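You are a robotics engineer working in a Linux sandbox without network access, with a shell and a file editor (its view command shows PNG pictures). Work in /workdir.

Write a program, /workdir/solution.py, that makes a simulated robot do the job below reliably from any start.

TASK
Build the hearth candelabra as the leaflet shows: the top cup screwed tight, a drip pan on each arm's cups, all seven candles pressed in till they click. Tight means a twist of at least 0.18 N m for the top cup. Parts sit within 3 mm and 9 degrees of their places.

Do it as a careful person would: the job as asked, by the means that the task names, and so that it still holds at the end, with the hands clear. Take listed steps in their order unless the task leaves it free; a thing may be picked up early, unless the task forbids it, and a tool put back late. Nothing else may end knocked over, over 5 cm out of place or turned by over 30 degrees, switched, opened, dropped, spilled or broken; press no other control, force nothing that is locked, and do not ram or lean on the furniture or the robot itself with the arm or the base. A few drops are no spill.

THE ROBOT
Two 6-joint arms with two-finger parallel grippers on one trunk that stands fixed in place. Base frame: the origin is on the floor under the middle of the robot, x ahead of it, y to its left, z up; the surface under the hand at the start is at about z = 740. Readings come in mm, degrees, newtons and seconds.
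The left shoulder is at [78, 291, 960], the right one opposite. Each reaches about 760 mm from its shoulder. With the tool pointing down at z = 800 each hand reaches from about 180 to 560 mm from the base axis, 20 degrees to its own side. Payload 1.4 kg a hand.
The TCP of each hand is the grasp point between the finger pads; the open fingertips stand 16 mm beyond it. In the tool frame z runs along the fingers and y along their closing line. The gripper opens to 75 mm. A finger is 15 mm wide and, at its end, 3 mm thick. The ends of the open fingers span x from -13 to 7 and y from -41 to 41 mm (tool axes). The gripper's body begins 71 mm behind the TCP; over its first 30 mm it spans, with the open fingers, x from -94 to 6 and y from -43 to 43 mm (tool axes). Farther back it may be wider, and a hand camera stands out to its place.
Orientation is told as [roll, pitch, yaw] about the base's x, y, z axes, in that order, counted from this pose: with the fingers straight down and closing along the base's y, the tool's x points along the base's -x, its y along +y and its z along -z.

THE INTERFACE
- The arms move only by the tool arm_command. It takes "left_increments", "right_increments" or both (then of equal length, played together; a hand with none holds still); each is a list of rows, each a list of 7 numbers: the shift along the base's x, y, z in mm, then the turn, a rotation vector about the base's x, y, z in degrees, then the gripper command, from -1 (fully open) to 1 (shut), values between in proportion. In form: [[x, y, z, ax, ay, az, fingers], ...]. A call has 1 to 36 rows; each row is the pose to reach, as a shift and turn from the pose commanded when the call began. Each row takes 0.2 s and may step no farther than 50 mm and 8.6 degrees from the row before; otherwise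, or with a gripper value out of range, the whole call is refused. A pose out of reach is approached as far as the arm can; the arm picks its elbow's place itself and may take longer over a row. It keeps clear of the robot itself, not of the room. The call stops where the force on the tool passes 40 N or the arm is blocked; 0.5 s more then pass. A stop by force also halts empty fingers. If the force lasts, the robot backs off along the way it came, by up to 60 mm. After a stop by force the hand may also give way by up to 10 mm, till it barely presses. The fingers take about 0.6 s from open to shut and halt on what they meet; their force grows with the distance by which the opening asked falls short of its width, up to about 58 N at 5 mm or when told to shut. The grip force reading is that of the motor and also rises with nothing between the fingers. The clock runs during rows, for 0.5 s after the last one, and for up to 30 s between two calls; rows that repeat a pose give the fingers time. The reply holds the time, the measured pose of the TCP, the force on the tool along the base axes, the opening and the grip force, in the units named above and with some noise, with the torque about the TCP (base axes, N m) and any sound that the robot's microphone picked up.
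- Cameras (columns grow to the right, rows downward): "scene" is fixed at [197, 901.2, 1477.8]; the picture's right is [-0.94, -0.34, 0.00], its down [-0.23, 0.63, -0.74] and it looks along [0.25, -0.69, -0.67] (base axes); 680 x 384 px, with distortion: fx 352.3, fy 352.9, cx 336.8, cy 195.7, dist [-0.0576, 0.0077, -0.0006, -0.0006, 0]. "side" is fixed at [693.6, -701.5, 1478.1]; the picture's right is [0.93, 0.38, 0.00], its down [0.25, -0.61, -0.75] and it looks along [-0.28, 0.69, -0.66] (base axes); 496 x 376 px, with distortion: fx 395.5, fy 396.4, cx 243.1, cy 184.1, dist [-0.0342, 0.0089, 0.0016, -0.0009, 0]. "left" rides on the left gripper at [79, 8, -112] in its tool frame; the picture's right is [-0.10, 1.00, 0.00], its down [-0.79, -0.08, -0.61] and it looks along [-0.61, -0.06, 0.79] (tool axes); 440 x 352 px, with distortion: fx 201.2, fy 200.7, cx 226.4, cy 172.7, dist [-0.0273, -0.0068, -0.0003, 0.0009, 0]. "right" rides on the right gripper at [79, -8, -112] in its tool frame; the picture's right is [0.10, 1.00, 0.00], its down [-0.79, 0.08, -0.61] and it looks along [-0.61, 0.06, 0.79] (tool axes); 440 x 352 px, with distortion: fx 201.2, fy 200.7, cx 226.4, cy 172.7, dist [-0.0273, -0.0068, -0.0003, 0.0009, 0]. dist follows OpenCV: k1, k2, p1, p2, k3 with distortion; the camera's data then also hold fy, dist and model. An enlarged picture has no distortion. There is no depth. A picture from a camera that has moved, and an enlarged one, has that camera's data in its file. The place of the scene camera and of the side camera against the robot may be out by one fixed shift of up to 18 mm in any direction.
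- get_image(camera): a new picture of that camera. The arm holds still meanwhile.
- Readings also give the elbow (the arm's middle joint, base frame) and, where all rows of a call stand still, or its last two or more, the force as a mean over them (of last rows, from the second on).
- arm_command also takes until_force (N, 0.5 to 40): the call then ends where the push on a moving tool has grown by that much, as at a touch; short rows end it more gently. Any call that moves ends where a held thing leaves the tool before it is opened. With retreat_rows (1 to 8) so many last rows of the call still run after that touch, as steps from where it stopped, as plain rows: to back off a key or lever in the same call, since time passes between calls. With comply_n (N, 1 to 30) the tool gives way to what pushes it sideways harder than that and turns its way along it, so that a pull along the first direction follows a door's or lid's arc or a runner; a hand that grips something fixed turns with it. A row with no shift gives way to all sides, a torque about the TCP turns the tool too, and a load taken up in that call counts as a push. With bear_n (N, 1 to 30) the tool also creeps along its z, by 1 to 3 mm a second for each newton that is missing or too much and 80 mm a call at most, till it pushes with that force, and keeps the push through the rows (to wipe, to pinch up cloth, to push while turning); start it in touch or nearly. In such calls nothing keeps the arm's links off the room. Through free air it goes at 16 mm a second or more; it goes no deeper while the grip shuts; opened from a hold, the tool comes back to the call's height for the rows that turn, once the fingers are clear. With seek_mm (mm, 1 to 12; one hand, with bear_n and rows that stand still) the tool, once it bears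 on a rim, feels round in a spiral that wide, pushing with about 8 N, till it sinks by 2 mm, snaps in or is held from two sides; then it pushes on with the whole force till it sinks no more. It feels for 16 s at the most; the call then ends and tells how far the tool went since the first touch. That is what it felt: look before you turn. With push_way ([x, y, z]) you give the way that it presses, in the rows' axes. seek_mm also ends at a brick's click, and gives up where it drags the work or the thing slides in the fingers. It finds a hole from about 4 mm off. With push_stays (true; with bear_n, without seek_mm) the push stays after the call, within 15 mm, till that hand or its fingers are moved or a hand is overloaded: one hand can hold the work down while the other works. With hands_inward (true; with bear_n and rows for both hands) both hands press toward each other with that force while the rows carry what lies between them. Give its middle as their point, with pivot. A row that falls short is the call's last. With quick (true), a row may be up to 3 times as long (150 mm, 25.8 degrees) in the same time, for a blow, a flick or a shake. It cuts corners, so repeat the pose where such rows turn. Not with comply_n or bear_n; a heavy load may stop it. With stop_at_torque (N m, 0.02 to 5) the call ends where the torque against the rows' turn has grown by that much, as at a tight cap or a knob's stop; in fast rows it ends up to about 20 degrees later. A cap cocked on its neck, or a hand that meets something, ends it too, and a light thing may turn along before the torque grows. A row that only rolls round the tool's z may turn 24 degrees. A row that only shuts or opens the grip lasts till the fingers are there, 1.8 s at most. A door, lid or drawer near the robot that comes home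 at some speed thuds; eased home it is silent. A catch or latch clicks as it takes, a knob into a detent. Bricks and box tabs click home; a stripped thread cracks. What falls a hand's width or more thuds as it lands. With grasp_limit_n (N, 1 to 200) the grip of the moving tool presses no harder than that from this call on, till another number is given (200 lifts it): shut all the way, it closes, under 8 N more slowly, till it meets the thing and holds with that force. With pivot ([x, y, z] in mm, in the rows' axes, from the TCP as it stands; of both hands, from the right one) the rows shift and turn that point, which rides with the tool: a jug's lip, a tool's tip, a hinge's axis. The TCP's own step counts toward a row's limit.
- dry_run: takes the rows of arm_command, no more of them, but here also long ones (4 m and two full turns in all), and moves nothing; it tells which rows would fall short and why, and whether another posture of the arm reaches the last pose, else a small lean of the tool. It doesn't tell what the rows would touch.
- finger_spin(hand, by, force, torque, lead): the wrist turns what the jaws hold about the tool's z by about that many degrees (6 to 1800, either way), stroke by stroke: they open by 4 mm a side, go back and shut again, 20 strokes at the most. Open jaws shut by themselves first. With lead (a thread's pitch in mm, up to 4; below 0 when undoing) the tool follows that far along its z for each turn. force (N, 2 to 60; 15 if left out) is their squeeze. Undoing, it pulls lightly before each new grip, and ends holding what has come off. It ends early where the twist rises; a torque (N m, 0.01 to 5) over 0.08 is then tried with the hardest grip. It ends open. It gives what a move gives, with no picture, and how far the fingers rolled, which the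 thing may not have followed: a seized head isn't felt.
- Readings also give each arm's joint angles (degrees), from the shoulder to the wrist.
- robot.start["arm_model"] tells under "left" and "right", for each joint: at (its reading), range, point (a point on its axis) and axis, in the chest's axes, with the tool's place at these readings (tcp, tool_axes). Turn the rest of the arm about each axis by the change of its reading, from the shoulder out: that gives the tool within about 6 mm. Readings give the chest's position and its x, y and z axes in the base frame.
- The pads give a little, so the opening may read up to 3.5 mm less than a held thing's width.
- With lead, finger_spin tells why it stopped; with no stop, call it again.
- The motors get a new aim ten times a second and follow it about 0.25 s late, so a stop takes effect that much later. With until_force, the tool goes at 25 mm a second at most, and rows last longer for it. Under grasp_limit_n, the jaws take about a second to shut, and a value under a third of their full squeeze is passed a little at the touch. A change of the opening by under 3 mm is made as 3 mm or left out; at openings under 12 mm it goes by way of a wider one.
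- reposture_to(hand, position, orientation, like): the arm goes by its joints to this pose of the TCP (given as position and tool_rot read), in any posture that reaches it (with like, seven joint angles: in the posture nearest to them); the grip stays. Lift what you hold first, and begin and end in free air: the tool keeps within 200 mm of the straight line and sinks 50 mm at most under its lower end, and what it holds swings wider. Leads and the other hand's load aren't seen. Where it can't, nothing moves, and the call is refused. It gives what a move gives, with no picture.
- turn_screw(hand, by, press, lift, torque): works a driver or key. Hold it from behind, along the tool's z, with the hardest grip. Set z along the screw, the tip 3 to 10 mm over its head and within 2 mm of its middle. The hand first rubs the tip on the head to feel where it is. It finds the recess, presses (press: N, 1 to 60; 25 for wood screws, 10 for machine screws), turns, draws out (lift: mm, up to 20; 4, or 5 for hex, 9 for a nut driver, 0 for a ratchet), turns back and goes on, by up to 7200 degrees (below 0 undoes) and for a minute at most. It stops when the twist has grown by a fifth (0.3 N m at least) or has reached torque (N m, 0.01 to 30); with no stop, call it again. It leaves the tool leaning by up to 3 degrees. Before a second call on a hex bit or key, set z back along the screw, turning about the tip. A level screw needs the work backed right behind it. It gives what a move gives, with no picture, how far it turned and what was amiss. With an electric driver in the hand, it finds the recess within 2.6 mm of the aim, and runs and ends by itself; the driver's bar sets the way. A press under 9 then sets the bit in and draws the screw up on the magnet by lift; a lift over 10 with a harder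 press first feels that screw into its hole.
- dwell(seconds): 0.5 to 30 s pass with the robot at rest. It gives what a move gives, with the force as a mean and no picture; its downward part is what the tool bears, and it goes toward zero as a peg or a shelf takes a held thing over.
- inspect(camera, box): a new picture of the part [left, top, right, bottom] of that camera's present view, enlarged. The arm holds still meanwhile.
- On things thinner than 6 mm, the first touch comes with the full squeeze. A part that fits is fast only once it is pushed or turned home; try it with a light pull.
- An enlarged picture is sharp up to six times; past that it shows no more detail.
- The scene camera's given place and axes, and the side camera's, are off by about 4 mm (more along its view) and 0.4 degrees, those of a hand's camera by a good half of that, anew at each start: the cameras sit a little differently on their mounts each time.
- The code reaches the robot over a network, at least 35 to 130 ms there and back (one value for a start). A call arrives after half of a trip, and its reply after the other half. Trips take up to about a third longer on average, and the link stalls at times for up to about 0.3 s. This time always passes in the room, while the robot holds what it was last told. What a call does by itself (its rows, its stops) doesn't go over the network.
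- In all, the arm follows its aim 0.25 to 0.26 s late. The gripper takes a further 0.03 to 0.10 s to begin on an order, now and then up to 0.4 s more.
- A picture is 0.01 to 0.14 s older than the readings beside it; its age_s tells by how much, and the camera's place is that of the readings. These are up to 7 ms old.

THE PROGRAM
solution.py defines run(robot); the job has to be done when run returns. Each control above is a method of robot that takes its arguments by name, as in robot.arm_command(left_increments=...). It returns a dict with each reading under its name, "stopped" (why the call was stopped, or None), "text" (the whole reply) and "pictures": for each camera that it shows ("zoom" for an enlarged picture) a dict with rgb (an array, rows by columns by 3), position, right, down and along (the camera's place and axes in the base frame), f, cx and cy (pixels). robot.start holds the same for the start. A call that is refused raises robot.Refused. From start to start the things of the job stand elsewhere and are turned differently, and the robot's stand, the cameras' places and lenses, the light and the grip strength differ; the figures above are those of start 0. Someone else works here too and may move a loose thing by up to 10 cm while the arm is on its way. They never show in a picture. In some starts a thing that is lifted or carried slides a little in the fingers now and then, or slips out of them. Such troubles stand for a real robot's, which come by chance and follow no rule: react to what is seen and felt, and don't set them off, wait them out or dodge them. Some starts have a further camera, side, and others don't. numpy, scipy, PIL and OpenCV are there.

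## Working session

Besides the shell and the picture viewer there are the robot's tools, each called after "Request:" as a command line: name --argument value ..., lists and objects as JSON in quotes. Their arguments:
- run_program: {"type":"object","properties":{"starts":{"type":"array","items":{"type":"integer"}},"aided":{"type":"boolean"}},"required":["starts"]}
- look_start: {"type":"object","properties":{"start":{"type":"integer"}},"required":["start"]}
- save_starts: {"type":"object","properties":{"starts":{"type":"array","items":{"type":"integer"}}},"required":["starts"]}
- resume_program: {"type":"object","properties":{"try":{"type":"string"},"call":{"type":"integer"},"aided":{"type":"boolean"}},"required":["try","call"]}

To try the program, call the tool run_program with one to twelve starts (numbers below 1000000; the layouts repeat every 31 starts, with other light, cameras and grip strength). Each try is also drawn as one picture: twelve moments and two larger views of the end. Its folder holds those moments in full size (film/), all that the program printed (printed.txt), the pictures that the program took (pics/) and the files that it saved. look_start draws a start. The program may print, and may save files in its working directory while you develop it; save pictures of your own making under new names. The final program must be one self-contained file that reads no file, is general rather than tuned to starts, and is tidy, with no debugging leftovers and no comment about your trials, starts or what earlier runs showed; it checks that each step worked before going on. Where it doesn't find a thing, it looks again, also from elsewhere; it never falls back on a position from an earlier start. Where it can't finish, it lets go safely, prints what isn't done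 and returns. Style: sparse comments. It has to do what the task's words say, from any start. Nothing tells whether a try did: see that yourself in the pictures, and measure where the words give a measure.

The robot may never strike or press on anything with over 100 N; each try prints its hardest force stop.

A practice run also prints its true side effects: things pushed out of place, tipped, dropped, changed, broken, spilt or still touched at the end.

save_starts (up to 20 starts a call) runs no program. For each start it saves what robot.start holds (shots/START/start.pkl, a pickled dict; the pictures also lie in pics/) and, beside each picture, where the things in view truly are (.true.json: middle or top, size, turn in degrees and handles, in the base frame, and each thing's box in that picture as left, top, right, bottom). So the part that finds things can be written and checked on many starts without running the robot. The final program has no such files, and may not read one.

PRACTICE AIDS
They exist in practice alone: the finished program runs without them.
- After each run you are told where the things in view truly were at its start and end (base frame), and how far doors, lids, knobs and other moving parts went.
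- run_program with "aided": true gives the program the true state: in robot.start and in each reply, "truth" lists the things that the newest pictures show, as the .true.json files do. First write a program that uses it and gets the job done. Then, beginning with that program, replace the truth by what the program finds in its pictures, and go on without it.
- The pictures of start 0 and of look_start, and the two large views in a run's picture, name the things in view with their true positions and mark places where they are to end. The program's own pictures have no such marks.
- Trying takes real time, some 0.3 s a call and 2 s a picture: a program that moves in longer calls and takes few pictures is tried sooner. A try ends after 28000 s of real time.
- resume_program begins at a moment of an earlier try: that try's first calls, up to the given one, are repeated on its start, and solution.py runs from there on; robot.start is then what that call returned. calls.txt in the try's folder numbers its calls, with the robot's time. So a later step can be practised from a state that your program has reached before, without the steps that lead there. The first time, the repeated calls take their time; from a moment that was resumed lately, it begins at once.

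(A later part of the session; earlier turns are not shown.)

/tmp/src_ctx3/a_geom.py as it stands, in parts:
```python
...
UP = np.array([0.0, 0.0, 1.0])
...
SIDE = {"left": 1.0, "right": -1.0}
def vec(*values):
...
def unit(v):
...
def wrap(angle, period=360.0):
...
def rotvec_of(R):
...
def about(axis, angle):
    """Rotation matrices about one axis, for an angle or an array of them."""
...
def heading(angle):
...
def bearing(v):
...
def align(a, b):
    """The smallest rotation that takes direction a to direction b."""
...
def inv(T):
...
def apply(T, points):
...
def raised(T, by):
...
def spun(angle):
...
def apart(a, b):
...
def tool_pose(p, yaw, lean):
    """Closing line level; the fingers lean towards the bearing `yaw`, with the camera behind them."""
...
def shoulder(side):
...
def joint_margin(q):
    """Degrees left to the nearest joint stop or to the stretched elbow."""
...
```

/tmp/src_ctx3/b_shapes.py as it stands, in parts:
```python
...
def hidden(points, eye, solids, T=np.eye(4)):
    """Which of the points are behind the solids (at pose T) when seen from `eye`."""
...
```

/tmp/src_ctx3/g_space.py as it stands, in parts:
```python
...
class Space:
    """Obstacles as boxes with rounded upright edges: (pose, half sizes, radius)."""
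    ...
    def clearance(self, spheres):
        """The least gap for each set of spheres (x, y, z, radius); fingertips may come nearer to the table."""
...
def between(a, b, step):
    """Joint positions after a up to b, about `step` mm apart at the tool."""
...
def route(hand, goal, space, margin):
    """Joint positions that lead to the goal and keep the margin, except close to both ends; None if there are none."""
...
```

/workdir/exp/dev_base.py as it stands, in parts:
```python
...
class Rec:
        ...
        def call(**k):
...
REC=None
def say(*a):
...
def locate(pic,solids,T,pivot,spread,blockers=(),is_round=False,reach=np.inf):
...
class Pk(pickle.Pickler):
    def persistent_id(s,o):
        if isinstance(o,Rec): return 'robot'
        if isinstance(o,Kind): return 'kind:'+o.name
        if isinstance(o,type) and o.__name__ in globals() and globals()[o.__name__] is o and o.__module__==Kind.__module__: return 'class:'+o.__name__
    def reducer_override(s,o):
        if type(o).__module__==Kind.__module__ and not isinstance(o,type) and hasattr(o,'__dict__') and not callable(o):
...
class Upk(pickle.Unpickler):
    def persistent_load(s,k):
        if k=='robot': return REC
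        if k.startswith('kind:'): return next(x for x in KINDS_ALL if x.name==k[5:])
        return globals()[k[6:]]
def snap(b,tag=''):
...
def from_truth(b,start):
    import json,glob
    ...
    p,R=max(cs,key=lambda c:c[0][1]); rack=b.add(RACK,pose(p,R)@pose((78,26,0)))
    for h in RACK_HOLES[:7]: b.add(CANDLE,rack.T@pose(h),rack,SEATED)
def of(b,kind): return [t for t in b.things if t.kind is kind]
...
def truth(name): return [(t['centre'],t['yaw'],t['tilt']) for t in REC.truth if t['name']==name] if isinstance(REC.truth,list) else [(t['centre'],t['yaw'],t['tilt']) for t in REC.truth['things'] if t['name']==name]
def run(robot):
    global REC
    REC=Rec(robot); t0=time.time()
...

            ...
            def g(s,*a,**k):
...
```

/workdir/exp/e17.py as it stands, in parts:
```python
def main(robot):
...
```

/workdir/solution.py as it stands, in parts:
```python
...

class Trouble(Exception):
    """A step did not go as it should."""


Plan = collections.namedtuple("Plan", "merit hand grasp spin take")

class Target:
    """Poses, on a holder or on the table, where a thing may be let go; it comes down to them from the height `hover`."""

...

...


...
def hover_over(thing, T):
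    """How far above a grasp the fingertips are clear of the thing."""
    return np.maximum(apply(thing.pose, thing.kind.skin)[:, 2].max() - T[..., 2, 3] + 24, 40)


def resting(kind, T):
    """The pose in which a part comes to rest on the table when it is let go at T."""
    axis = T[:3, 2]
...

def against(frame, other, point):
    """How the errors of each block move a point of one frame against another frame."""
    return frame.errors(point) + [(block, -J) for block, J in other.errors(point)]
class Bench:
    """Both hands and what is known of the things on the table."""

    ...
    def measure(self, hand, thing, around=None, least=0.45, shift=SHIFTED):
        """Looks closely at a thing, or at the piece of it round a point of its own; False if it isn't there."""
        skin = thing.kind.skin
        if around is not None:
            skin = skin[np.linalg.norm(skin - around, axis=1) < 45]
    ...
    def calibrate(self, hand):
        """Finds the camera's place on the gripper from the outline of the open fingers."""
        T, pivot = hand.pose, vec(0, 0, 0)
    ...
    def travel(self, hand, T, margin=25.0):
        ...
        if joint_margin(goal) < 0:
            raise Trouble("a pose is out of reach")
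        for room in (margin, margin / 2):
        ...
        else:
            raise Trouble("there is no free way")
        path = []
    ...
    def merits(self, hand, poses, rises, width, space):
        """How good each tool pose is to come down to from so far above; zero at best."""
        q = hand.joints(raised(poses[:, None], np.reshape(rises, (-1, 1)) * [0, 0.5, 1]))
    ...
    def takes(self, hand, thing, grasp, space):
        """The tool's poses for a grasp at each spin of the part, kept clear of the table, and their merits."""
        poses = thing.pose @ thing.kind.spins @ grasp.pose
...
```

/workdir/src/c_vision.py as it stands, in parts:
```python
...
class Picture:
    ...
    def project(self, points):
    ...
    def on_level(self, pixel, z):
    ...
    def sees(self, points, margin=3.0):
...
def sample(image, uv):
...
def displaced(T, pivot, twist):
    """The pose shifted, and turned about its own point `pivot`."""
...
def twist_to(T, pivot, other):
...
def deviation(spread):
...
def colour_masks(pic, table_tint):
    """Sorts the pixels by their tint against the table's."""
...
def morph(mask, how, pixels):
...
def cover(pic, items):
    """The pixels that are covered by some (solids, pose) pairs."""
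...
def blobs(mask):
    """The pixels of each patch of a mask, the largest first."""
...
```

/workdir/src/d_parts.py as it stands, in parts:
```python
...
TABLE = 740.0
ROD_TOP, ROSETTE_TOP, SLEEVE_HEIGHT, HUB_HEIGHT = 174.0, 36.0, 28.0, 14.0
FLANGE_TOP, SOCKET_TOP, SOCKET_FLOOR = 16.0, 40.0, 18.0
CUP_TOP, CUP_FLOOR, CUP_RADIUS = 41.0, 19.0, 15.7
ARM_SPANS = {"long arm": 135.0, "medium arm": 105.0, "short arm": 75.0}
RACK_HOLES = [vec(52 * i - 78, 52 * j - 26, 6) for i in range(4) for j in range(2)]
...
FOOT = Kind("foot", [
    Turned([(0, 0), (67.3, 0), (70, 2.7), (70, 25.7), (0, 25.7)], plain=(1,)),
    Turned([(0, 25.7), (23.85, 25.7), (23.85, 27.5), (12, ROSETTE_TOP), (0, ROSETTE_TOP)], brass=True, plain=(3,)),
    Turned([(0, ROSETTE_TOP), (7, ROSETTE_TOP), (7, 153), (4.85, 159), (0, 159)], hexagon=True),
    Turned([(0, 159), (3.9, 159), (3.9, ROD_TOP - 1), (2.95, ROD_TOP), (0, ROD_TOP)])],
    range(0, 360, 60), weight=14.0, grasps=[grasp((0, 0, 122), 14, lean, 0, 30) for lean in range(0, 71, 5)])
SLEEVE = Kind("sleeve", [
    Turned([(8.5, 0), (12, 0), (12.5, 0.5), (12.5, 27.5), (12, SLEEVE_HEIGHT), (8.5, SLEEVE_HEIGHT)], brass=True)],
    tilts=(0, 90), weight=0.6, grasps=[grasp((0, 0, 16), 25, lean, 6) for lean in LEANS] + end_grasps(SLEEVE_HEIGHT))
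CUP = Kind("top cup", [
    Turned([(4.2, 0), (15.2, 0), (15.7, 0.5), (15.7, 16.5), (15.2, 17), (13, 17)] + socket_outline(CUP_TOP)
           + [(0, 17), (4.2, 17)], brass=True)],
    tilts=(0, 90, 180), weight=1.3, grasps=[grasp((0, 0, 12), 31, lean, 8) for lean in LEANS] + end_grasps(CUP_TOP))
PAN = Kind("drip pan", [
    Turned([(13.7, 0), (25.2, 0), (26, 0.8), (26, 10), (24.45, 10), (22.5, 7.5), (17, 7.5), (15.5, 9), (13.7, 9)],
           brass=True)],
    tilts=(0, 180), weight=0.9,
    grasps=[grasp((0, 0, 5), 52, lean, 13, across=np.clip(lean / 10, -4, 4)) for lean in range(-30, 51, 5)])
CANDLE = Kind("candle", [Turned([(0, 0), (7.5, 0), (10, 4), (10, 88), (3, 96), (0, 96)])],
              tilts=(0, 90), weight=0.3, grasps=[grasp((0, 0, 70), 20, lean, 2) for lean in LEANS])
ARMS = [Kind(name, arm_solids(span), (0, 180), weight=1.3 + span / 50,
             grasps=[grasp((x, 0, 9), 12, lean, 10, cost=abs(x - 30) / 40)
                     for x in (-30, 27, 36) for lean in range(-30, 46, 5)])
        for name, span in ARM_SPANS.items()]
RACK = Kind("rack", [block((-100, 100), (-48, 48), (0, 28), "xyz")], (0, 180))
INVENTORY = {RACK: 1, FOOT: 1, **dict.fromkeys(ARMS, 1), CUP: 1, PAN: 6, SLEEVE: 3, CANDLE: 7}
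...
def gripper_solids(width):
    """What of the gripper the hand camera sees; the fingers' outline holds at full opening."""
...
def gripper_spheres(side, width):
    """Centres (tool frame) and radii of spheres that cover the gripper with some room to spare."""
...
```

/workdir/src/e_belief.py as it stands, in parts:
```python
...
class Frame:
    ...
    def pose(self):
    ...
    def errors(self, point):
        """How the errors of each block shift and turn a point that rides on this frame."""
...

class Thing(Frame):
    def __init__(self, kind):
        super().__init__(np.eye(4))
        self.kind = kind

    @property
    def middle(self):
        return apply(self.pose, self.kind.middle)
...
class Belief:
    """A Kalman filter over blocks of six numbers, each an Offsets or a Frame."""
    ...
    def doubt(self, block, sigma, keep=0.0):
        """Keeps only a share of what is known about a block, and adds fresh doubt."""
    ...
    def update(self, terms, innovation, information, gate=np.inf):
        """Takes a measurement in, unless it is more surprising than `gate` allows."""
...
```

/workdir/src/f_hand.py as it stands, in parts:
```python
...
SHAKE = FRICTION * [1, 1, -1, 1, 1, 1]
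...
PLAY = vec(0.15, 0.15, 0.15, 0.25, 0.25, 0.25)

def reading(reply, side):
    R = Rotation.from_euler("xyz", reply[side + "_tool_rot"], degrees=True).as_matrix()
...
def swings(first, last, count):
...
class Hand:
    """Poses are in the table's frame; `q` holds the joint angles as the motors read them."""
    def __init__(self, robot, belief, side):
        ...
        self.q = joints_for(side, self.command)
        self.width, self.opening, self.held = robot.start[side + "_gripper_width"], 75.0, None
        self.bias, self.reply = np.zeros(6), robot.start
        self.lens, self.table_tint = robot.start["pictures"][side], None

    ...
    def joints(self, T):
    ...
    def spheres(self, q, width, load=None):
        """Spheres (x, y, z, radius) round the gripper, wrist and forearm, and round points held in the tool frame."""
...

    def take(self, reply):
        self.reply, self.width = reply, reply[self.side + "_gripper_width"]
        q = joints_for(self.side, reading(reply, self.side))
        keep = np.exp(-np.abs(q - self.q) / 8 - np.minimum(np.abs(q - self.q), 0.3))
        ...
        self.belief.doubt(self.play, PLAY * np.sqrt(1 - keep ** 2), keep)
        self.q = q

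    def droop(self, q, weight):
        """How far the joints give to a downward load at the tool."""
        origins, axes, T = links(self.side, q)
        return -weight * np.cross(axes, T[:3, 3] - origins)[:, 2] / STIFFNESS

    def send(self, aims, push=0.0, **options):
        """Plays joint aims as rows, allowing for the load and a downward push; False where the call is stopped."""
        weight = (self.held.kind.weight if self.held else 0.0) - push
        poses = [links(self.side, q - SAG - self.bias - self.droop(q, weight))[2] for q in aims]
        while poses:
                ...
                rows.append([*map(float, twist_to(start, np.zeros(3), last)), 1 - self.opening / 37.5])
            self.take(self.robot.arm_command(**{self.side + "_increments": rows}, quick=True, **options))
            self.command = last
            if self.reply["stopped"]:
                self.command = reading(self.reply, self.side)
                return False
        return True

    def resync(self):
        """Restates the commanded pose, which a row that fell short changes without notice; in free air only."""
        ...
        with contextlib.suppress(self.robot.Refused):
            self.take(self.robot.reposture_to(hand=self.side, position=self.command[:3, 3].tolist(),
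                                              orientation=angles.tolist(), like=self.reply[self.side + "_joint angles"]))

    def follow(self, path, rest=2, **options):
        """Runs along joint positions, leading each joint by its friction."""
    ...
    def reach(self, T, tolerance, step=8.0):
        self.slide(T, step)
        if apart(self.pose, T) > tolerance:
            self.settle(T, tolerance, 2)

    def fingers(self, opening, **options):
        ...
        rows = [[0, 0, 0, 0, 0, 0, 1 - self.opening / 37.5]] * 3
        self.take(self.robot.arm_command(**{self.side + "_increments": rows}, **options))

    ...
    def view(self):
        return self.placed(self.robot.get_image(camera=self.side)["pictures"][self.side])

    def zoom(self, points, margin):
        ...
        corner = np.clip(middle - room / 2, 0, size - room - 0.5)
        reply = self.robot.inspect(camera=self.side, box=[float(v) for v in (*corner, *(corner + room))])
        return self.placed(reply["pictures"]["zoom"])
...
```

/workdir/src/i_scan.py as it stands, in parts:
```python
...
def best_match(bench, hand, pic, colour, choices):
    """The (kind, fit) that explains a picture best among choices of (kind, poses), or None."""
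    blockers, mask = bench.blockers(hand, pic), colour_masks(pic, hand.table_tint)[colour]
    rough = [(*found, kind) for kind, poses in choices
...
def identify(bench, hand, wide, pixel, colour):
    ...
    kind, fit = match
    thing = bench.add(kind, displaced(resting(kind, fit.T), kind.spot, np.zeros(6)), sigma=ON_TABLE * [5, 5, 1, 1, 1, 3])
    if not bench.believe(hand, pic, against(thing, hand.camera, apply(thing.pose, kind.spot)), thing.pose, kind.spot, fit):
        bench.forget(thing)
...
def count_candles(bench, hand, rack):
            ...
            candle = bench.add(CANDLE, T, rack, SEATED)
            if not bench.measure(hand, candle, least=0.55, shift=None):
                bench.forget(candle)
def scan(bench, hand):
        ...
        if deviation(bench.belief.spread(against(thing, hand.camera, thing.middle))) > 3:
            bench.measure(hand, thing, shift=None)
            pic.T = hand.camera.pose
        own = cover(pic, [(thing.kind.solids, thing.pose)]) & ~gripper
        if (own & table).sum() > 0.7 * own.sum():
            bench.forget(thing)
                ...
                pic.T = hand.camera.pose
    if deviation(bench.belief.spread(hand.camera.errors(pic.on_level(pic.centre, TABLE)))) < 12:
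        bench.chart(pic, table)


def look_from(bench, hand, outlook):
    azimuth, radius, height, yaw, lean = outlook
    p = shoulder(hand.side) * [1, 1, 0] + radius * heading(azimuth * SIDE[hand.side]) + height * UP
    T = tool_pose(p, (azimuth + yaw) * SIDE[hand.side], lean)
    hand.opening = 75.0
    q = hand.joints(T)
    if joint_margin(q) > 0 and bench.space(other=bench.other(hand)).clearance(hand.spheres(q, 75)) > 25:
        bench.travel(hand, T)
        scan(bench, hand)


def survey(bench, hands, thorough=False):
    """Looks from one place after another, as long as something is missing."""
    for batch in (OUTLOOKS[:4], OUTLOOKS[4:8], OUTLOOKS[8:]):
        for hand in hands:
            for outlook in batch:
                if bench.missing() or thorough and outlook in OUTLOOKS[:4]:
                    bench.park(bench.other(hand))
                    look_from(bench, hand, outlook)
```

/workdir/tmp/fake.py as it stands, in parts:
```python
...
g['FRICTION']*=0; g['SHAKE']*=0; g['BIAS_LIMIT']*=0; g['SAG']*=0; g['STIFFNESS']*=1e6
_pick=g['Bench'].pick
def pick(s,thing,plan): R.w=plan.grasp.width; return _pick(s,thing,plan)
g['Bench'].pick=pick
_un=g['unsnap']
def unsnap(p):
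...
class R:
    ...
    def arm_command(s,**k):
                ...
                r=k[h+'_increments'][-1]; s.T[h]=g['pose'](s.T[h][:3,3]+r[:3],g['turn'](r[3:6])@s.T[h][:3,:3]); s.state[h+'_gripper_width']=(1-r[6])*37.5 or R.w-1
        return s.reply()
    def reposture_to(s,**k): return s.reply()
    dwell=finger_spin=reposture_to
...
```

View /workdir/tmp/a.png

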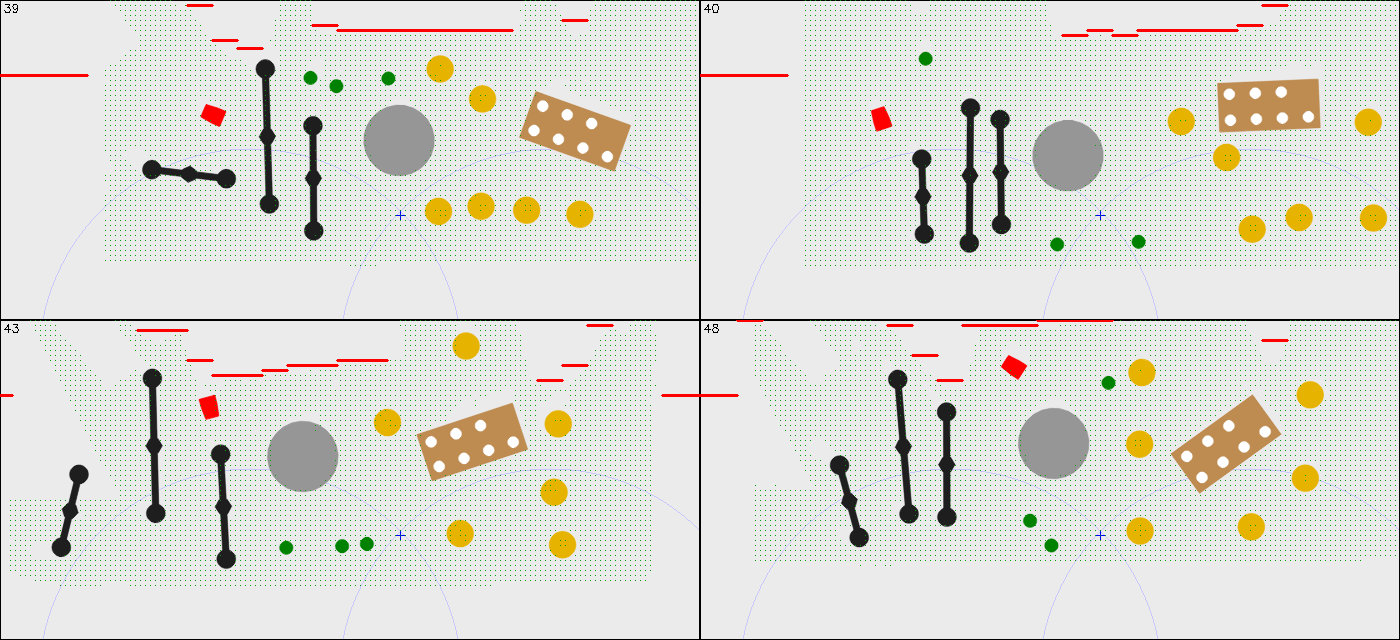

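```bash
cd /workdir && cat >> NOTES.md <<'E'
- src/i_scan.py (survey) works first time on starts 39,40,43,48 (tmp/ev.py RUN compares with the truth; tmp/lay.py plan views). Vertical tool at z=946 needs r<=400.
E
cat > src/h_bench.py <<'E'
# ---------------------------------------------------------------- what is on the table, and how to get at it

# Doubts about a pose: three shifts and three turns, in the axes of what it rests on.
ON_TABLE = vec(10, 10, 0.15, 0.1, 0.1, 5)
IN_HAND = vec(2, 0.5, 2, 1.5, 3, 1.5)
SEATED = vec(0.5, 0.5, 0.5, 1.2, 1.2, 2)
SHIFTED = vec(12, 12, 0, 0, 0, 10)
SLID = vec(7, 0.5, 7, 4, 10, 4)
PERCHED = vec(1, 1, 15, 3, 3, 4)
FINGER_ROOM = 16.0

Plan = collections.namedtuple("Plan", "merit hand grasp spin take")


class Target:
    """Poses, on a holder or on the table, where a thing may be let go; it comes down to them from the height `hover`."""

    def __init__(self, holder, places, hover, costs=0.0, grasps=None):
        self.holder, self.hover, self.grasps = holder, hover, grasps
        self.costs = np.broadcast_to(costs, places.shape[:-2]).ravel()
        self.places = places.reshape(-1, 4, 4)

    @property
    def frame(self):
        return self.holder.pose if self.holder else np.eye(4)


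def at_height(T, z):
    return raised(T, z - T[2, 3])


def hover_over(thing, T):
    """How far above a grasp the fingertips are clear of the thing."""
    return np.maximum(apply(thing.pose, thing.kind.skin)[:, 2].max() - T[..., 2, 3] + 24, 40)


def resting(kind, T):
    """The pose in which a part comes to rest on the table when it is let go at T."""
    axis = T[:3, 2]
    level = UP * np.sign(axis[2]) if abs(axis[2]) > 0.7 else unit(axis * [1, 1, 0])
    T = displaced(T, kind.middle, np.r_[0, 0, 0, rotvec_of(align(axis, level))])
    return raised(T, TABLE - apply(T, kind.skin)[:, 2].min())


def against(frame, other, point):
    """How the errors of each block move a point of one frame against another frame."""
    return frame.errors(point) + [(block, -J) for block, J in other.errors(point)]


class Bench:
    """Both hands and what is known of the things on the table."""

    def __init__(self, robot):
        self.belief = Belief()
        self.hands = [Hand(robot, self.belief, side) for side in SIDE]
        self.things, self.walls, self.table_edges = [], [], None

    def add(self, kind, T, parent=None, sigma=ON_TABLE):
        self.things.append(Thing(kind))
        self.attach(self.things[-1], T, parent, sigma)
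        return self.things[-1]

    def attach(self, thing, T, parent=None, sigma=ON_TABLE):
        thing.T, thing.parent = T if parent is None else inv(parent.pose) @ T, parent
        self.belief.doubt(thing, sigma)

    def forget(self, thing):
        self.things = [t for t in self.things if t is not thing and t.root is not thing]

    def of(self, kind):
        return [t for t in self.things if t.kind is kind]

    def missing(self):
        return {kind for kind, count in INVENTORY.items() if len(self.of(kind)) < count}

    def other(self, hand):
        return self.hands[hand is self.hands[0]]

    def space(self, without=(), other=None, ghosts=()):
        extra = list(self.walls)
        if other:
            balls = other.spheres(other.q, other.width)
            balls = np.r_[balls[balls[:, 3] > 20], [[*apply(other.pose, (-35, 0, -35)), 68]]]
            extra += [(pose(b[:3]), vec(0, 0, b[3]), b[3]) for b in balls]
        return Space([t for t in self.things if t.parent not in self.hands and t not in without] + list(ghosts), extra)

    def on_table(self, points, margin):
        return (np.asarray(points)[..., :2] @ self.table_edges[:, :2].T + self.table_edges[:, 2]).max() < -margin

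    # -- seeing

    def blockers(self, hand, pic, thing=None):
        near = [t for t in self.things if t is not thing and pic.sees(apply(t.pose, t.kind.skin), -20).any()]
        return [(gripper_solids(round(hand.width)), hand.pose)] + [(t.kind.solids, t.pose) for t in near]

    def believe(self, pic, terms, T, pivot, fit):
        ray = apply(T, pivot) - pic.eye
        floor = np.diag(vec(0.1, 0.1, 0.1, 0.25, 0.25, 0.25) ** 2)
        floor[:3, :3] += np.outer(ray, ray) * max(0.003, 0.9 / fit.count) ** 2
        information = np.linalg.solve(np.eye(6) + fit.information @ floor, fit.information)
        return self.belief.update(terms, twist_to(T, pivot, fit.T), information, gate=45)

    def sight(self, hand, thing, skin, loose):
        """Fits a thing to a close picture of a piece of its skin; gives the support and a call that takes the fit in."""
        T, pivot = thing.pose, (skin.min(0) + skin.max(0)) / 2
        terms = against(thing, hand.camera, apply(T, pivot))
        spread = self.belief.spread(terms) + sum(J * loose.get(block, 0) ** 2 @ J.T for block, J in terms)
        pic = hand.zoom(apply(T, skin), 3 + 2 * deviation(spread))
        if pic is None:
            return 0.0, None
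        fit = locate(pic, thing.kind.solids, T, pivot, spread, self.blockers(hand, pic, thing), thing.kind.round)
        return fit.support, functools.partial(self.believe, pic, terms, T, pivot, fit)

    def measure(self, hand, thing, loose=None, around=None, least=0.45):
        """Looks closely at a thing, or at the piece of it round a point of its own; False if it isn't there.

        After a poor fit it looks again, with the doubts of `loose` about blocks that may have moved."""
        skin = thing.kind.skin
        if around is not None:
            skin = skin[np.linalg.norm(skin - around, axis=1) < 45]
        support, accept = self.sight(hand, thing, skin, {})
        if support > 0.62:
            if accept():
                return True
            support = 0.0
        if accept and loose:
            better, accept_better = self.sight(hand, thing, skin, loose)
            if better > max(support, least) + 0.06:
                for block, sigma in loose.items():
                    self.belief.doubt(block, sigma, 1.0)
                return accept_better()
        return support > least and accept()

    def calibrate(self, hand):
        """Finds the camera's place on the gripper from the outline of the open fingers."""
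        T, pivot = hand.pose, vec(0, 0, 0)
        terms = against(hand, hand.camera, T[:3, 3])
        pic = hand.zoom(apply(T, [(6, -42, 16), (6, 42, 16), (6, -50, -25), (6, 50, -25)]), 4)
        fit = locate(pic, gripper_solids(75), T, pivot, self.belief.spread(terms))
        return fit.support > 0.5 and self.believe(pic, terms, T, pivot, fit)

    # -- moving

    def is_free(self, hand, T, margin):
        q = hand.joints(T)
        return joint_margin(q) > 1 and self.space(other=self.other(hand)).clearance(hand.spheres(q, 75)) > margin

    def travel(self, hand, T, margin=25.0):
        goal = hand.joints(T)
        if joint_margin(goal) < 0:
            raise Trouble("a pose is out of reach")
        for room in (margin, margin / 2):
            nodes = route(hand, goal, self.space(other=self.other(hand)), room)
            if nodes is not None:
                break
        else:
            raise Trouble("there is no free way")
        path = []
        for a, b in zip(nodes, nodes[1:]):
            steps = between(a, b, 30)
            path += [(a + steps[0]) / 2] + steps[:-1] + [b + (a - b) / len(steps) * k for k in (0.5, 0.15, 0)]
        hand.bias *= 0.5
        hand.follow(path)
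        hand.resync()

    def park(self, hand):
        T = tool_pose((250, 520 * SIDE[hand.side], TABLE + 250), 35 * SIDE[hand.side], 15)
        if apart(hand.pose, T) > 40:
            self.travel(hand, T)

    # -- planning

    def merits(self, hand, poses, rises, width, space):
        """How good each tool pose is to come down to from so far above; zero at best."""
        q = hand.joints(raised(poses[:, None], np.reshape(rises, (-1, 1)) * [0, 0.5, 1]))
        margin, merits = joint_margin(q).min(1), np.full(len(poses), -np.inf)
        k = np.flatnonzero(margin > 3)
        if len(k):
            gap = space.clearance(hand.spheres(q[k], width + FINGER_ROOM)).min(1)
            merit = np.minimum(margin[k] / 12, 1) + 2 * np.sqrt(np.clip(gap / 10, 0, 1)) - 3
            merits[k] = np.where(gap > 2.5, merit - np.abs(q[k, 0, 4:]) @ [0.003, 0.001], -np.inf)
        return merits

    def takes(self, hand, thing, grasp, space):
        """The tool's poses for a grasp at each spin of the part, kept clear of the table, and their merits."""
        poses = thing.pose @ thing.kind.spins @ grasp.pose
        tips = apply(poses, gripper_spheres(hand.side, round(grasp.width + FINGER_ROOM))[:12, :3])[..., 2].min(1)
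        lacks = np.maximum(TABLE + 2.5 - tips, 0)
        merits = self.merits(hand, raised(poses, lacks), hover_over(thing, poses), grasp.width, space)
        return raised(poses, lacks), np.where(lacks < 5, merits, -np.inf)

    def puts(self, hand, target, grip, width, space):
        rises = target.hover - target.places[:, 2, 3]
        return self.merits(hand, target.frame @ target.places @ grip, rises, width, space) - target.costs

    def plan(self, thing, target=None, ghosts=(), without=(), slack=0.3):
        """The best way to take a thing, so that it can be let down at the target if there is one; or None."""
        best = Plan(-np.inf, None, None, None, None)
        here, there = self.space(without, ghosts=ghosts), self.space([thing, *without], ghosts=ghosts)
        for grasp, hand in itertools.product(target and target.grasps or thing.kind.grasps, self.hands):
            if best.hand and best.merit > -grasp.cost - slack:
                break
            poses, merits = self.takes(hand, thing, grasp, here)
            k = merits.argmax()
            merit = merits[k] - grasp.cost
            if target and merit > best.merit:
                merit += self.puts(hand, target, inv(thing.pose @ thing.kind.spins[k]) @ poses[k], grasp.width, there).max()
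            if merit > best.merit:
                best = Plan(merit, hand, grasp, thing.kind.spins[k], poses[k])
        return best if best.hand else None
E
python3 - <<'E'
p='/workdir/src/e_belief.py'; s=open(p).read()
s=s.replace('''class Thing(Frame):
    def __init__(self, kind):
        super().__init__(np.eye(4))
        self.kind = kind
''','''class Thing(Frame):
    """A part; `seat` is where it was put in the candelabra, and `home` tells that it was found to sit there."""

    def __init__(self, kind, T=np.eye(4)):
        super().__init__(T)
        self.kind, self.seat, self.home = kind, None, False
''')
open(p,'w').write(s)
p='/workdir/src/f_hand.py'; s=open(p).read()
s=s.replace('''def reading(reply, side):''','''class Trouble(Exception):
    """A step did not go as it should."""


def reading(reply, side):''')
s=s.replace('''        self.width, self.opening, self.held = robot.start[side + "_gripper_width"], 75.0, None
        self.bias, self.reply = np.zeros(6), robot.start
''','''        self.width, self.opening = robot.start[side + "_gripper_width"], 75.0
        self.held, self.held_width = None, 0.0
        self.bias, self.reply, self.heard = np.zeros(6), robot.start, ""
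''')
s=s.replace('''    def take(self, reply):
        self.reply, self.width = reply, reply[self.side + "_gripper_width"]
''','''    def call(self, control, **arguments):
        reply = getattr(self.robot, control)(**arguments)
        self.heard += str(reply.get("heard") or "")
        return reply

    def take(self, reply):
        self.reply, self.width = reply, reply[self.side + "_gripper_width"]
''')
s=s.replace('''        self.q = q

    def droop''','''        self.q = q
        if reply["stopped"]:
            self.command = reading(reply, self.side)
        if self.dropped:
            raise Trouble(f"the {self.held.kind.name} slipped out of the fingers")

    @property
    def dropped(self):
        return self.held is not None and self.width < self.held_width / 2

    def droop''')
s=s.replace('''; False where the call is stopped."""''','''; False where they stop at a torque."""''')
s=s.replace('''            self.take(self.robot.arm_command(**{self.side + "_increments": rows}, quick=True, **options))
            self.command = last
            if self.reply["stopped"]:
                self.command = reading(self.reply, self.side)
                return False
''','''            reply = self.call("arm_command", **{self.side + "_increments": rows}, quick=True, **options)
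            self.command = last
            self.take(reply)
            if reply["stopped"] and "stop_at_torque" in options:
                return False
            if reply["stopped"]:
                raise Trouble(f"the {self.side} arm was stopped: {reply['stopped']}")
''')
s=s.replace('''self.take(self.robot.reposture_to(hand=self.side, position=self.command[:3, 3].tolist(),
                                              orientation''','''self.take(self.call("reposture_to", hand=self.side, position=self.command[:3, 3].tolist(),
                                orientation''')
s=s.replace('self.take(self.robot.arm_command(**{self.side + "_increments": rows}, **options))','self.take(self.call("arm_command", **{self.side + "_increments": rows}, **options))')
s=s.replace('self.robot.get_image(camera=self.side)','self.call("get_image", camera=self.side)').replace('self.robot.inspect(camera=self.side,','self.call("inspect", camera=self.side,')
s=s.replace('''        self.slide(T, step)
        if apart(self.pose, T) > tolerance:''','''        self.slide(T, step)
        if apart(self.pose, T) > 16:
            raise Trouble("something is in the hand's way")
        if apart(self.pose, T) > tolerance:''')
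open(p,'w').write(s)

p='/workdir/src/i_scan.py'; s=open(p).read()
s=s.replace('''blockers, mask = bench.blockers(hand, pic), colour_masks(pic, hand.table_tint)[colour]''','''blockers, masks = bench.blockers(hand, pic), colour_masks(pic, hand.table_tint)
    mask = ~masks["table"] if colour == "wood" else masks[colour]''')
s=s.replace('''    thing = bench.add(kind, displaced(resting(kind, fit.T), kind.spot, np.zeros(6)), sigma=ON_TABLE * [5, 5, 1, 1, 1, 3])
    if not bench.believe(hand, pic, against''','''    thing = bench.add(kind, resting(kind, fit.T), sigma=ON_TABLE * [5, 5, 1, 1, 1, 3])
    if not bench.believe(pic, against''')
s=s.replace('least=0.55, shift=None','least=0.55').replace('bench.measure(hand, thing, shift=None)','bench.measure(hand, thing)')
s=s.replace('''        if (own & table).sum() > 0.7 * own.sum():''','''        if (own & table).sum() > 0.7 * own.sum() and not any(t.seat for t in bench.things if t.root is thing):''')
old=s[s.index('    if deviation(bench.belief.spread(hand.camera.errors(pic.on_level'):]
new='''    if deviation(bench.belief.spread(hand.camera.errors(pic.on_level(pic.centre, TABLE)))) < 12:
        return [(pic, table, masks["pale"] & ~gripper)]
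    return []


def chart(bench, views):
    """Finds the table's edges, and puts up walls where something pale, like the leaflet, stands at its back."""
    cells = np.dstack([*np.meshgrid(np.arange(100, 900, 10), np.arange(-900, 1000, 10)), np.full((190, 80), TABLE)])
    table, blocked = np.zeros((2, 190, 80), bool)
    for pic, table_pixels, pale in views:
        known = morph(cover(pic, [(t.kind.solids, t.pose) for t in bench.things]), cv2.MORPH_DILATE, 8)
        for grid, mask in ((table, table_pixels), (blocked, morph(pale & ~known, cv2.MORPH_OPEN, 2))):
            grid |= pic.sees(cells) & (sample(mask.astype(np.float32), pic.project(cells)) > 0.9)
    if not blobs(table):
        raise Trouble("the table isn't found")
    columns, rows = blobs(table)[0].T
    bench.table_edges = ConvexHull(cells[rows, columns, :2]).equations
    behind = cells[morph(blocked & ~table, cv2.MORPH_OPEN, 1) & (cells[..., 0] > 600)]
    for y in range(-600, 801, 50):
        strip = behind[np.abs(behind[:, 1] - y) <= 25, 0]
        if len(strip):
            bench.walls.append((pose((strip.min() + 150, y, TABLE)), vec(150, 25, 240), 0.0))


def look_from(bench, hand, outlook):
    azimuth, radius, height, yaw, lean = outlook
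    p = shoulder(hand.side) * [1, 1, 0] + radius * heading(azimuth * SIDE[hand.side]) + height * UP
    T = tool_pose(p, (azimuth + yaw) * SIDE[hand.side], lean)
    bench.park(bench.other(hand))
    if not bench.is_free(hand, T, 25):
        return []
    hand.opening = 75.0
    bench.travel(hand, T)
    return scan(bench, hand)


def survey(bench, hands):
    """Looks from one place after another as long as something is missing; the first time it also charts the table."""
    first, views = bench.table_edges is None, []
    for batch in (OUTLOOKS[:4], OUTLOOKS[4:8], OUTLOOKS[8:]):
        for hand, outlook in itertools.product(hands, batch):
            if bench.missing() or first and outlook in OUTLOOKS[:4]:
                views += look_from(bench, hand, outlook)
    if first:
        chart(bench, views)


def look_round(bench, thing, loose):
    """Measures a thing from other places, till it is seen."""
    skin, options = apply(thing.pose, thing.kind.skin), []
    for hand, yaw, lean in itertools.product(bench.hands, (0, -40, 40), (0, 20, 40, 60)):
        T = tool_pose(thing.middle, bearing(thing.middle - shoulder(hand.side)) + yaw, lean) @ pose((-30, 0, -130))
        if bench.is_free(hand, T, 25):
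            eye = apply(T, hand.camera.T[:3, 3])
            behind = [hidden(skin, eye, t.kind.solids, t.pose) for t in bench.things if t is not thing]
            options.append((np.any(behind, 0).mean() + 0.1 * (hand is not bench.hands[0]), hand, T))
    for _, hand, T in sorted(options, key=lambda option: option[0])[:3]:
        bench.park(bench.other(hand))
        bench.travel(hand, T)
        if bench.measure(hand, thing, loose):
            return True
    return False
'''
s=s.replace(old,new)
open(p,'w').write(s)
E
rm src/j_seat.py src/k_stage.py
cat > src/j_handle.py <<'E'
# ---------------------------------------------------------------- taking and putting down

def grip(bench, thing, plan):
    """Shuts the fingers on a thing, after a close look at it."""
    hand, width, name = plan.hand, plan.grasp.width, thing.kind.name
    bench.park(bench.other(hand))
    hold, rise = inv(thing.pose @ plan.spin) @ plan.take, hover_over(thing, plan.take)
    hand.opening = width + FINGER_ROOM
    bench.travel(hand, raised(plan.take, rise))
    bench.belief.doubt(thing.root, ON_TABLE * [0.2, 0.2, 0, 0, 0, 0.3], 1.0)
    if not bench.measure(hand, thing, {thing.root: SHIFTED}):
        if thing.seat is None and not any(t.seat for t in bench.things if t.root is thing):
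            bench.forget(thing)
        raise Trouble(f"the {name} isn't where it was")
    T = thing.pose @ plan.spin @ hold
    if apart(T, plan.take) > 12 or np.linalg.norm(twist_to(T, np.zeros(3), plan.take)[3:]) > 8:
        raise Trouble(f"the {name} has moved")
    hand.reach(raised(T, rise - 8), 3)
    hand.reach(T, 2, 4)
    hand.fingers(0, grasp_limit_n=200)
    if not width - 5 < hand.width < width + 3:
        hand.fingers(width + FINGER_ROOM)
        raise Trouble(f"the {name} isn't in the fingers")
    bench.attach(thing, thing.pose @ plan.spin, hand, IN_HAND)
    thing.T[1, 3] -= apply(thing.T, thing.kind.middle)[1]
    hand.held, hand.held_width = thing, width


def pick(bench, thing, plan):
    grip(bench, thing, plan)
    thing.seat = None
    plan.hand.slide(raised(plan.hand.pose, 40), 5)
    bench.measure(plan.hand, thing, {thing: SLID})


def carry(bench, hand, target):
    """Takes the held thing to hover over the place that suits the hand best, and gives that place."""
    thing = hand.held
    merits = bench.puts(hand, target, inv(thing.T), hand.held_width, bench.space())
    if merits.max() == -np.inf:
        raise Trouble(f"the {thing.kind.name} can't be put down as it is held")
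    place = target.places[merits.argmax()]
    bench.travel(hand, target.frame @ at_height(place, target.hover) @ inv(thing.T))
    return place


def look_at_held(bench, hand):
    bench.belief.doubt(hand.held, IN_HAND / 3, 1.0)
    return bench.measure(hand, hand.held, {hand.held: SLID})


def let_go(bench, hand, T, parent=None, sigma=ON_TABLE):
    thing, hand.held = hand.held, None
    bench.attach(thing, T, parent, sigma)
    hand.send([hand.q] * 3)
    hand.fingers(hand.held_width + FINGER_ROOM)


def set_down(bench, hand, target):
    thing = hand.held
    place = carry(bench, hand, target)
    look_at_held(bench, hand)
    hand.reach(raised(place, 12) @ inv(thing.T), 2.5)
    hand.reach(raised(place, -1.5) @ inv(thing.T), 3, 3)
    let_go(bench, hand, resting(thing.kind, thing.pose))
    hand.slide(raised(hand.pose, hover_over(thing, hand.pose)))
    if not bench.measure(hand, thing, {thing: SHIFTED}):
        bench.forget(thing)
        raise Trouble(f"the {thing.kind.name} isn't where it was put")


def move(bench, thing, target):
    plan = bench.plan(thing, target)
    if plan is None:
        raise Trouble(f"the {thing.kind.name} can't be moved")
    say("MOVE", thing.kind.name, thing.middle, "to", target.places[0, :3, 3], plan.hand.side, plan.merit, plan.grasp.cost)
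    pick(bench, thing, plan)
    set_down(bench, plan.hand, target)
E
cat > src/k_stage.py <<'E'
# ---------------------------------------------------------------- the leaflet's design

Seat = collections.namedtuple("Seat", "name kind holder x z yaw mouth tolerance")


def leaflet():
    """The seats in the order of the steps. A part's underside meets its holder at the height `mouth`."""
    seats, z = [], ROSETTE_TOP
    for n, arm in enumerate(ARMS):
        seats += [Seat(f"sleeve {n + 1}", SLEEVE, FOOT, 0, z, 0, ROD_TOP, 2.0),
                  Seat(arm.name, arm, FOOT, 0, z + SLEEVE_HEIGHT, 60 * n, ROD_TOP, 1.2)]
        z += SLEEVE_HEIGHT + HUB_HEIGHT
    ends = [(arm, end * ARM_SPANS[arm.name]) for arm in ARMS for end in (-1, 1)]
    return [*seats, Seat("top cup", CUP, FOOT, 0, z, 0, ROD_TOP, 0.6),
            *(Seat(f"drip pan on the {arm.name}", PAN, arm, x, FLANGE_TOP, 0, SOCKET_TOP, 0.8) for arm, x in ends),
            *(Seat(f"candle on the {arm.name}", CANDLE, arm, x, SOCKET_FLOOR, 0, SOCKET_TOP, 1.2) for arm, x in ends),
            Seat("candle in the top cup", CANDLE, CUP, 0, CUP_FLOOR, 0, CUP_TOP, 1.2)]


SEATS = leaflet()


def place_of(seat):
    return pose((seat.x, 0, seat.z)) @ spun(seat.yaw)


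def ghosts_at(site):
    """The finished candelabra with its foot at a pose."""
    frames, ghosts = {FOOT: site}, [Thing(FOOT, site)]
    for seat in SEATS:
        frames[seat.kind] = frames[seat.holder] @ place_of(seat)
        ghosts.append(Thing(seat.kind, frames[seat.kind]))
    return ghosts


# ---------------------------------------------------------------- making room on the table

@contextlib.contextmanager
def supposing(thing, T):
    before = thing.T, thing.parent
    thing.T, thing.parent = T, None
    try:
        yield
    finally:
        thing.T, thing.parent = before


def shadow(*things):
    """Points that fill what the things cover when seen from above."""
    return np.concatenate([apply(t.pose, t.kind.middle + k * (t.kind.skin[::3] - t.kind.middle))[:, :2]
                           for t in things for k in (1, 0.6, 0.25)])


def gap_between(things, others):
    return cKDTree(shadow(*others)).query(shadow(*things))[0].min()


def spans(points):
    """How far points lie from the left and from the right shoulder's axis."""
    return np.array([np.linalg.norm(points[..., :2] - shoulder(side)[:2], axis=-1) for side in SIDE])


def table_target(kind, T, tipped=False):
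    """A part that is being stood up may be let go while it still leans a little."""
    tilts = vec(0, -8, 8, -16, 16) if tipped else vec(0)
    places = T @ kind.spins @ pose((0, 0, 0), about("y", tilts))[:, None]
    places = raised(places, TABLE - apply(places, kind.skin)[..., 2].min(-1))
    return Target(None, places, T[2, 3] + 30, np.abs(tilts)[:, None] / 8)


def stops_for(bench, thing, ghosts, tilt):
    """Free places on the table, as poses and targets, the handiest first."""
    kind = thing.kind
    taken = cKDTree(shadow(*(t for t in [*bench.things, *ghosts] if t is not thing)))
    spots = np.array([(x, y, TABLE) for x in range(240, 521, 20) for y in range(-600, 601, 20)], float)
    room, reach = taken.query(spots[:, :2])[0] - min(kind.radius, 45), spans(spots)
    costs = (np.abs(reach - 340).min(0) + 0.15 * np.linalg.norm(spots - thing.middle, axis=1)
             + 2 * np.maximum(70 - room, 0))
    chosen = []
    for k in np.argsort(costs):
        if room[k] < 20 or any(np.linalg.norm(spots[k] - c) < 55 for c in chosen) or not bench.on_table(spots[k], 45):
            continue
        chosen.append(spots[k])
        out = bearing(spots[k] - shoulder(list(SIDE)[reach[:, k].argmin()]))
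        for yaw in (0, 180, 40, -40, 140, -140, 90, -90) if tilt == 90 else (0,) if kind.round else (0, 30, -30, 60, -60, 90):
            T = resting(kind, pose(spots[k], about("z", out + yaw) @ about("y", tilt)) @ pose(-kind.middle))
            points = shadow(Thing(kind, T))
            if taken.query(points)[0].min() > 20 and bench.on_table(points, 15):
                yield T, table_target(kind, T, tipped=tilt == 0 and not thing.upright)
        if len(chosen) == 16:
            return


def next_stop(bench, thing, is_good, ghosts):
    """The first of at most two stops on the table that bring a thing to a good place; None if there is none."""
    last = []
    for T, stop in stops_for(bench, thing, ghosts, 0):
        with supposing(thing, T):
            if not is_good():
                continue
        if bench.plan(thing, stop, slack=np.inf):
            return stop
        last.append(stop)
        if len(last) == 8:
            break
    for T, stop in stops_for(bench, thing, ghosts, 90 if not thing.upright else 0) if last else ():
        if bench.plan(thing, stop, slack=np.inf):
            with supposing(thing, T):
                if any(bench.plan(thing, second, slack=np.inf) for second in last[:3]):
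                    return stop
    return None


def loose_parts(bench):
    return [t for t in bench.things if t.parent is None and t.kind not in (FOOT, RACK)]


def stays_handy(bench, thing, ghosts):
    """Whether a thing can still be taken with room to spare when the candelabra has been built so far."""
    ghosts = [g for g in ghosts if g.kind is not CANDLE and (g.kind is not PAN or thing.kind is PAN)]
    if gap_between([thing], ghosts) > 150:
        return True
    others = [t for t in loose_parts(bench) + bench.of(FOOT) if t is not thing]
    free, hemmed = bench.plan(thing, None, (), others), bench.plan(thing, None, ghosts, others)
    return gap_between([thing], ghosts) > 12 and (not free or bool(hemmed) and hemmed.merit > min(free.merit - 0.6, -1.2))


def make_room(bench, ghosts):
    """Moves the parts away that the candelabra would hem in, as far as they can be moved now."""
    for _ in range(12):
        stops = ((thing, next_stop(bench, thing, functools.partial(stays_handy, bench, thing, ghosts), ghosts))
                 for thing in loose_parts(bench) if not stays_handy(bench, thing, ghosts))
        thing, stop = next(((thing, stop) for thing, stop in stops if stop), (None, None))
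        if stop is None:
            return
        move(bench, thing, stop)


def site_cost(bench, site, others):
    """How ill a pose of the foot suits both arms and the things on the table; `others` maps them to their shadows."""
    star = ghosts_at(site)
    cups, pans = np.array([g.T[:3, 3] for g in star if g.kind is PAN]), shadow(*star[:14])[::5]
    reach, giver = spans(site[:3, 3]), spans(cups)[spans(bench.of(RACK)[0].middle).argmin()]
    cost = (max(reach.min() - 375, 0) / 15) ** 2 + (max(reach.max() - 420, 0) / 60) ** 2
    cost += (np.maximum(giver - 450, 0) ** 2).sum() / 70 ** 2 + (np.maximum(260 - cups[:, 0], 0) ** 2).sum() / 35 ** 2
    for thing, points in others.items():
        gap = points.query(pans)[0].min()
        if thing.kind is RACK:
            cost += (max(100 - gap, 0) / 28) ** 2
        else:
            cost += np.clip((40 - gap) / 25, 0, 1) * (3 if thing.kind in ARMS else 0.6)
    return cost


def sites(bench):
    """Poses for the foot within good reach of both arms, the best first."""
    foot = bench.of(FOOT)[0]
    others = {t: cKDTree(shadow(t)) for t in loose_parts(bench) + bench.of(RACK)}
    spots = [p for p in itertools.product(range(290, 451, 20), range(-120, 161, 20), [TABLE]) if bench.on_table(p, 80)]
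    options = [(1.0, pose(p) @ spun(yaw)) for p in spots for yaw in range(0, 180, 15)]
    options += [(0.0, foot.pose @ spun(yaw)) for yaw in (0, 60, 120)]
    options = [(cost + site_cost(bench, T, others), T) for cost, T in options if spans(T[:3, 3]).min() < 402]
    say("SITES", [(round(c, 1), T[:2, 3], round(bearing(T[:3, 0]))) for c, T in sorted(options, key=lambda option: option[0])[:3]])
    return [T for _, T in sorted(options, key=lambda option: option[0])]


def place_foot(bench):
    """Clears a site and puts the foot there, with its x axis along the long arm to come."""
    foot = bench.of(FOOT)[0]
    for site in sites(bench)[:40]:
        ghosts, target = ghosts_at(site), table_target(FOOT, site)
        in_way = [t for t in loose_parts(bench) if gap_between([t], ghosts[:1]) < 15]
        stays = apart(site, foot.pose) < 0.1
        if not stays and not (bench.plan(foot, target, without=in_way, slack=np.inf)
                              and all(bench.plan(t, without=in_way if len(in_way) > 1 and False else ()) for t in in_way)):
            continue
        make_room(bench, ghosts)
        if not stays:
            if any(gap_between([t], ghosts[:1]) < 10 for t in loose_parts(bench)):
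                continue
            move(bench, foot, target)
        foot.T = foot.T @ spun(60 * round(wrap(bearing(site[:3, 0]) - bearing(foot.pose[:3, 0])) / 60))
        foot.home = True
        make_room(bench, ghosts_at(foot.pose))
        return
    raise Trouble("there is no place for the foot")
E
sed -i 's/all(bench.plan(t, without=in_way if len(in_way) > 1 and False else ()) for t in in_way)/all(bench.plan(t, slack=np.inf) for t in in_way)/' src/k_stage.py
cat > src/l_build.py <<'E'
# ---------------------------------------------------------------- putting parts together

THREAD_START, PITCH = 169.5, 1.25
TIGHT_READING = 0.48


def target_of(bench, seat):
    """A ring may drop the last bit down the rod; the top cup is set on the start of its thread, held from above."""
    holder = bench.of(seat.holder)[0]
    if seat.kind is CUP:
        return Target(holder, pose((0, 0, THREAD_START)) @ CUP.spins, ROD_TOP + 14, 0.0, CUP.grasps[:1])
    drops = vec(0, *(drop for drop in (15, 30, 45) if seat.holder is FOOT and seat.z + drop < 140))
    return Target(holder, raised(place_of(seat), drops)[:, None] @ seat.kind.spins, seat.mouth + 14, drops[:, None] / 15)


def look_at_seat(bench, hand, seat):
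    holder = bench.of(seat.holder)[0]
    return bench.measure(hand, holder, {holder.root: SHIFTED}, None if seat.holder is FOOT else vec(seat.x, 0, seat.mouth))


def aim(bench, hand, seat, hover):
    """Brings the held thing to a pose over its holder, by looking at both."""
    thing, holder = hand.held, bench.of(seat.holder)[0]
    bench.belief.doubt(holder, vec(0.3, 0.3, 0.15, 0.15, 0.15, 0.8), 1.0)
    for attempt in range(7):
        look_at_held(bench, hand)
        if not look_at_seat(bench, hand, seat):
            raise Trouble(f"the {holder.kind.name} isn't where it was")
        error = twist_to(holder.pose @ hover, np.zeros(3), thing.pose)
        say("  aim", error, np.sqrt(bench.belief.spread(against(thing, holder, thing.pose[:3, 3])).diagonal()))
        if np.linalg.norm(error[:2]) < seat.tolerance * (1 + attempt / 8) and np.linalg.norm(error[3:]) < 1.5 and attempt:
            return
        if np.linalg.norm(error[:2]) > 10:
            hand.slide(holder.pose @ raised(hover, 8) @ inv(thing.T))
        hand.settle(holder.pose @ hover @ inv(thing.T), seat.tolerance, 1 + (attempt > 1))


def descend(bench, hand, seat, place):
    """Slides the held thing down to its place, in stages; False if it meets something on the way."""
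    thing, holder = hand.held, bench.of(seat.holder)[0]

    def height():
        return (inv(holder.pose) @ thing.pose)[2, 3]

    bottom = place[2, 3] - (5 if seat.kind is CUP else 2)
    for z in sorted({max(seat.mouth - depth, bottom) for depth in (10, 31, np.inf)}, reverse=True):
        T = holder.pose @ at_height(place, z) @ inv(thing.T)
        hand.slide(T, 1.5 if z > seat.mouth - 15 else 3.5)
        if height() > max(z + 5, place[2, 3] + 3):
            hand.settle(T, 2, 1)
        say("  stage", z, height())
        if height() > z + 7:
            return False
    if seat.kind is CUP:
        bench.belief.doubt(hand.play, 2 * PLAY, 1.0)
        look_at_seat(bench, hand, seat)
        say("  cup", height())
    return height() < place[2, 3] + (2.3 if seat.kind is CUP else 5)


def insert(bench, hand, seat):
    target = target_of(bench, seat)
    place = carry(bench, hand, target)
    for _ in range(3):
        aim(bench, hand, seat, at_height(place, seat.mouth + 6))
        if descend(bench, hand, seat, place):
            return place
        hand.slide(target.frame @ at_height(place, target.hover) @ inv(hand.held.T), 4)
    raise Trouble(f"the {seat.name} doesn't go on")


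def press(hand, T):
    """Pushes the held candle down at a tool pose, harder and harder, till it clicks."""
    q = hand.joints(T)
    for force in range(6, 29, 2):
        if "snap" in hand.heard:
            break
        hand.send([q + k * SHAKE for k in swings(0.6, 0.4, 2)] + [q] * 2, push=force)
        say("  push", force, hand.reply[hand.side + "_contact_force"], twist_to(T, np.zeros(3), hand.pose))
    hand.send([q] * 2)
    return "snap" in hand.heard


def roll_to(hand, foot, z, angle, step, **options):
    """Rolls the upright tool round the rod to an angle, counted from the arm's plane; False where the torque stops it."""
    out = bearing(foot.pose[:3, 3] - shoulder(hand.side))
    now = wrap(bearing(-hand.pose[:3, 0]) - out)
    angles = np.linspace(now, angle, int(abs(angle - now) / step) + 2)[1:]
    return hand.follow(hand.joints(tool_pose(apply(foot.pose, (0, 0, z)), out + angles, 0)), **options)


def tighten(bench, hand, foot, z):
    """Turns the cup on by small steps with the hardest grip; False if it still turns freely."""
    roll_to(hand, foot, z, 40, 14)
    hand.resync()
    hand.reach(pose(apply(foot.pose, (0, 0, z)), hand.pose[:3, :3]), 1.5)
    hand.fingers(0, grasp_limit_n=200)
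    T, twist = hand.pose, 0.0
    for angle in np.arange(3, 46, 1.5):
        hand.send([hand.joints(pose(T[:3, 3], about("z", -angle) @ T[:3, :3]))] * 2)
        twist = hand.reply[hand.side + "_wrist_torque"][2]
        say("  twist", angle, twist, twist_to(T, np.zeros(3), hand.pose)[5])
        if twist > TIGHT_READING:
            break
    hand.send([hand.q] * 2)
    hand.fingers(54)
    return twist > TIGHT_READING


def screw_on(bench, hand, cup):
    """Runs the cup down its thread, stroke by stroke with a light grip, and tightens it."""
    foot, z = cup.parent, cup.T[2, 3]
    hand.fingers(54)
    for _ in range(18):
        roll_to(hand, foot, z + 37, 113, 14)
        hand.fingers(0, grasp_limit_n=20)
        if hand.width < 20:
            hand.fingers(54)
            break
        free = roll_to(hand, foot, z + 36, -113, 12, stop_at_torque=0.12)
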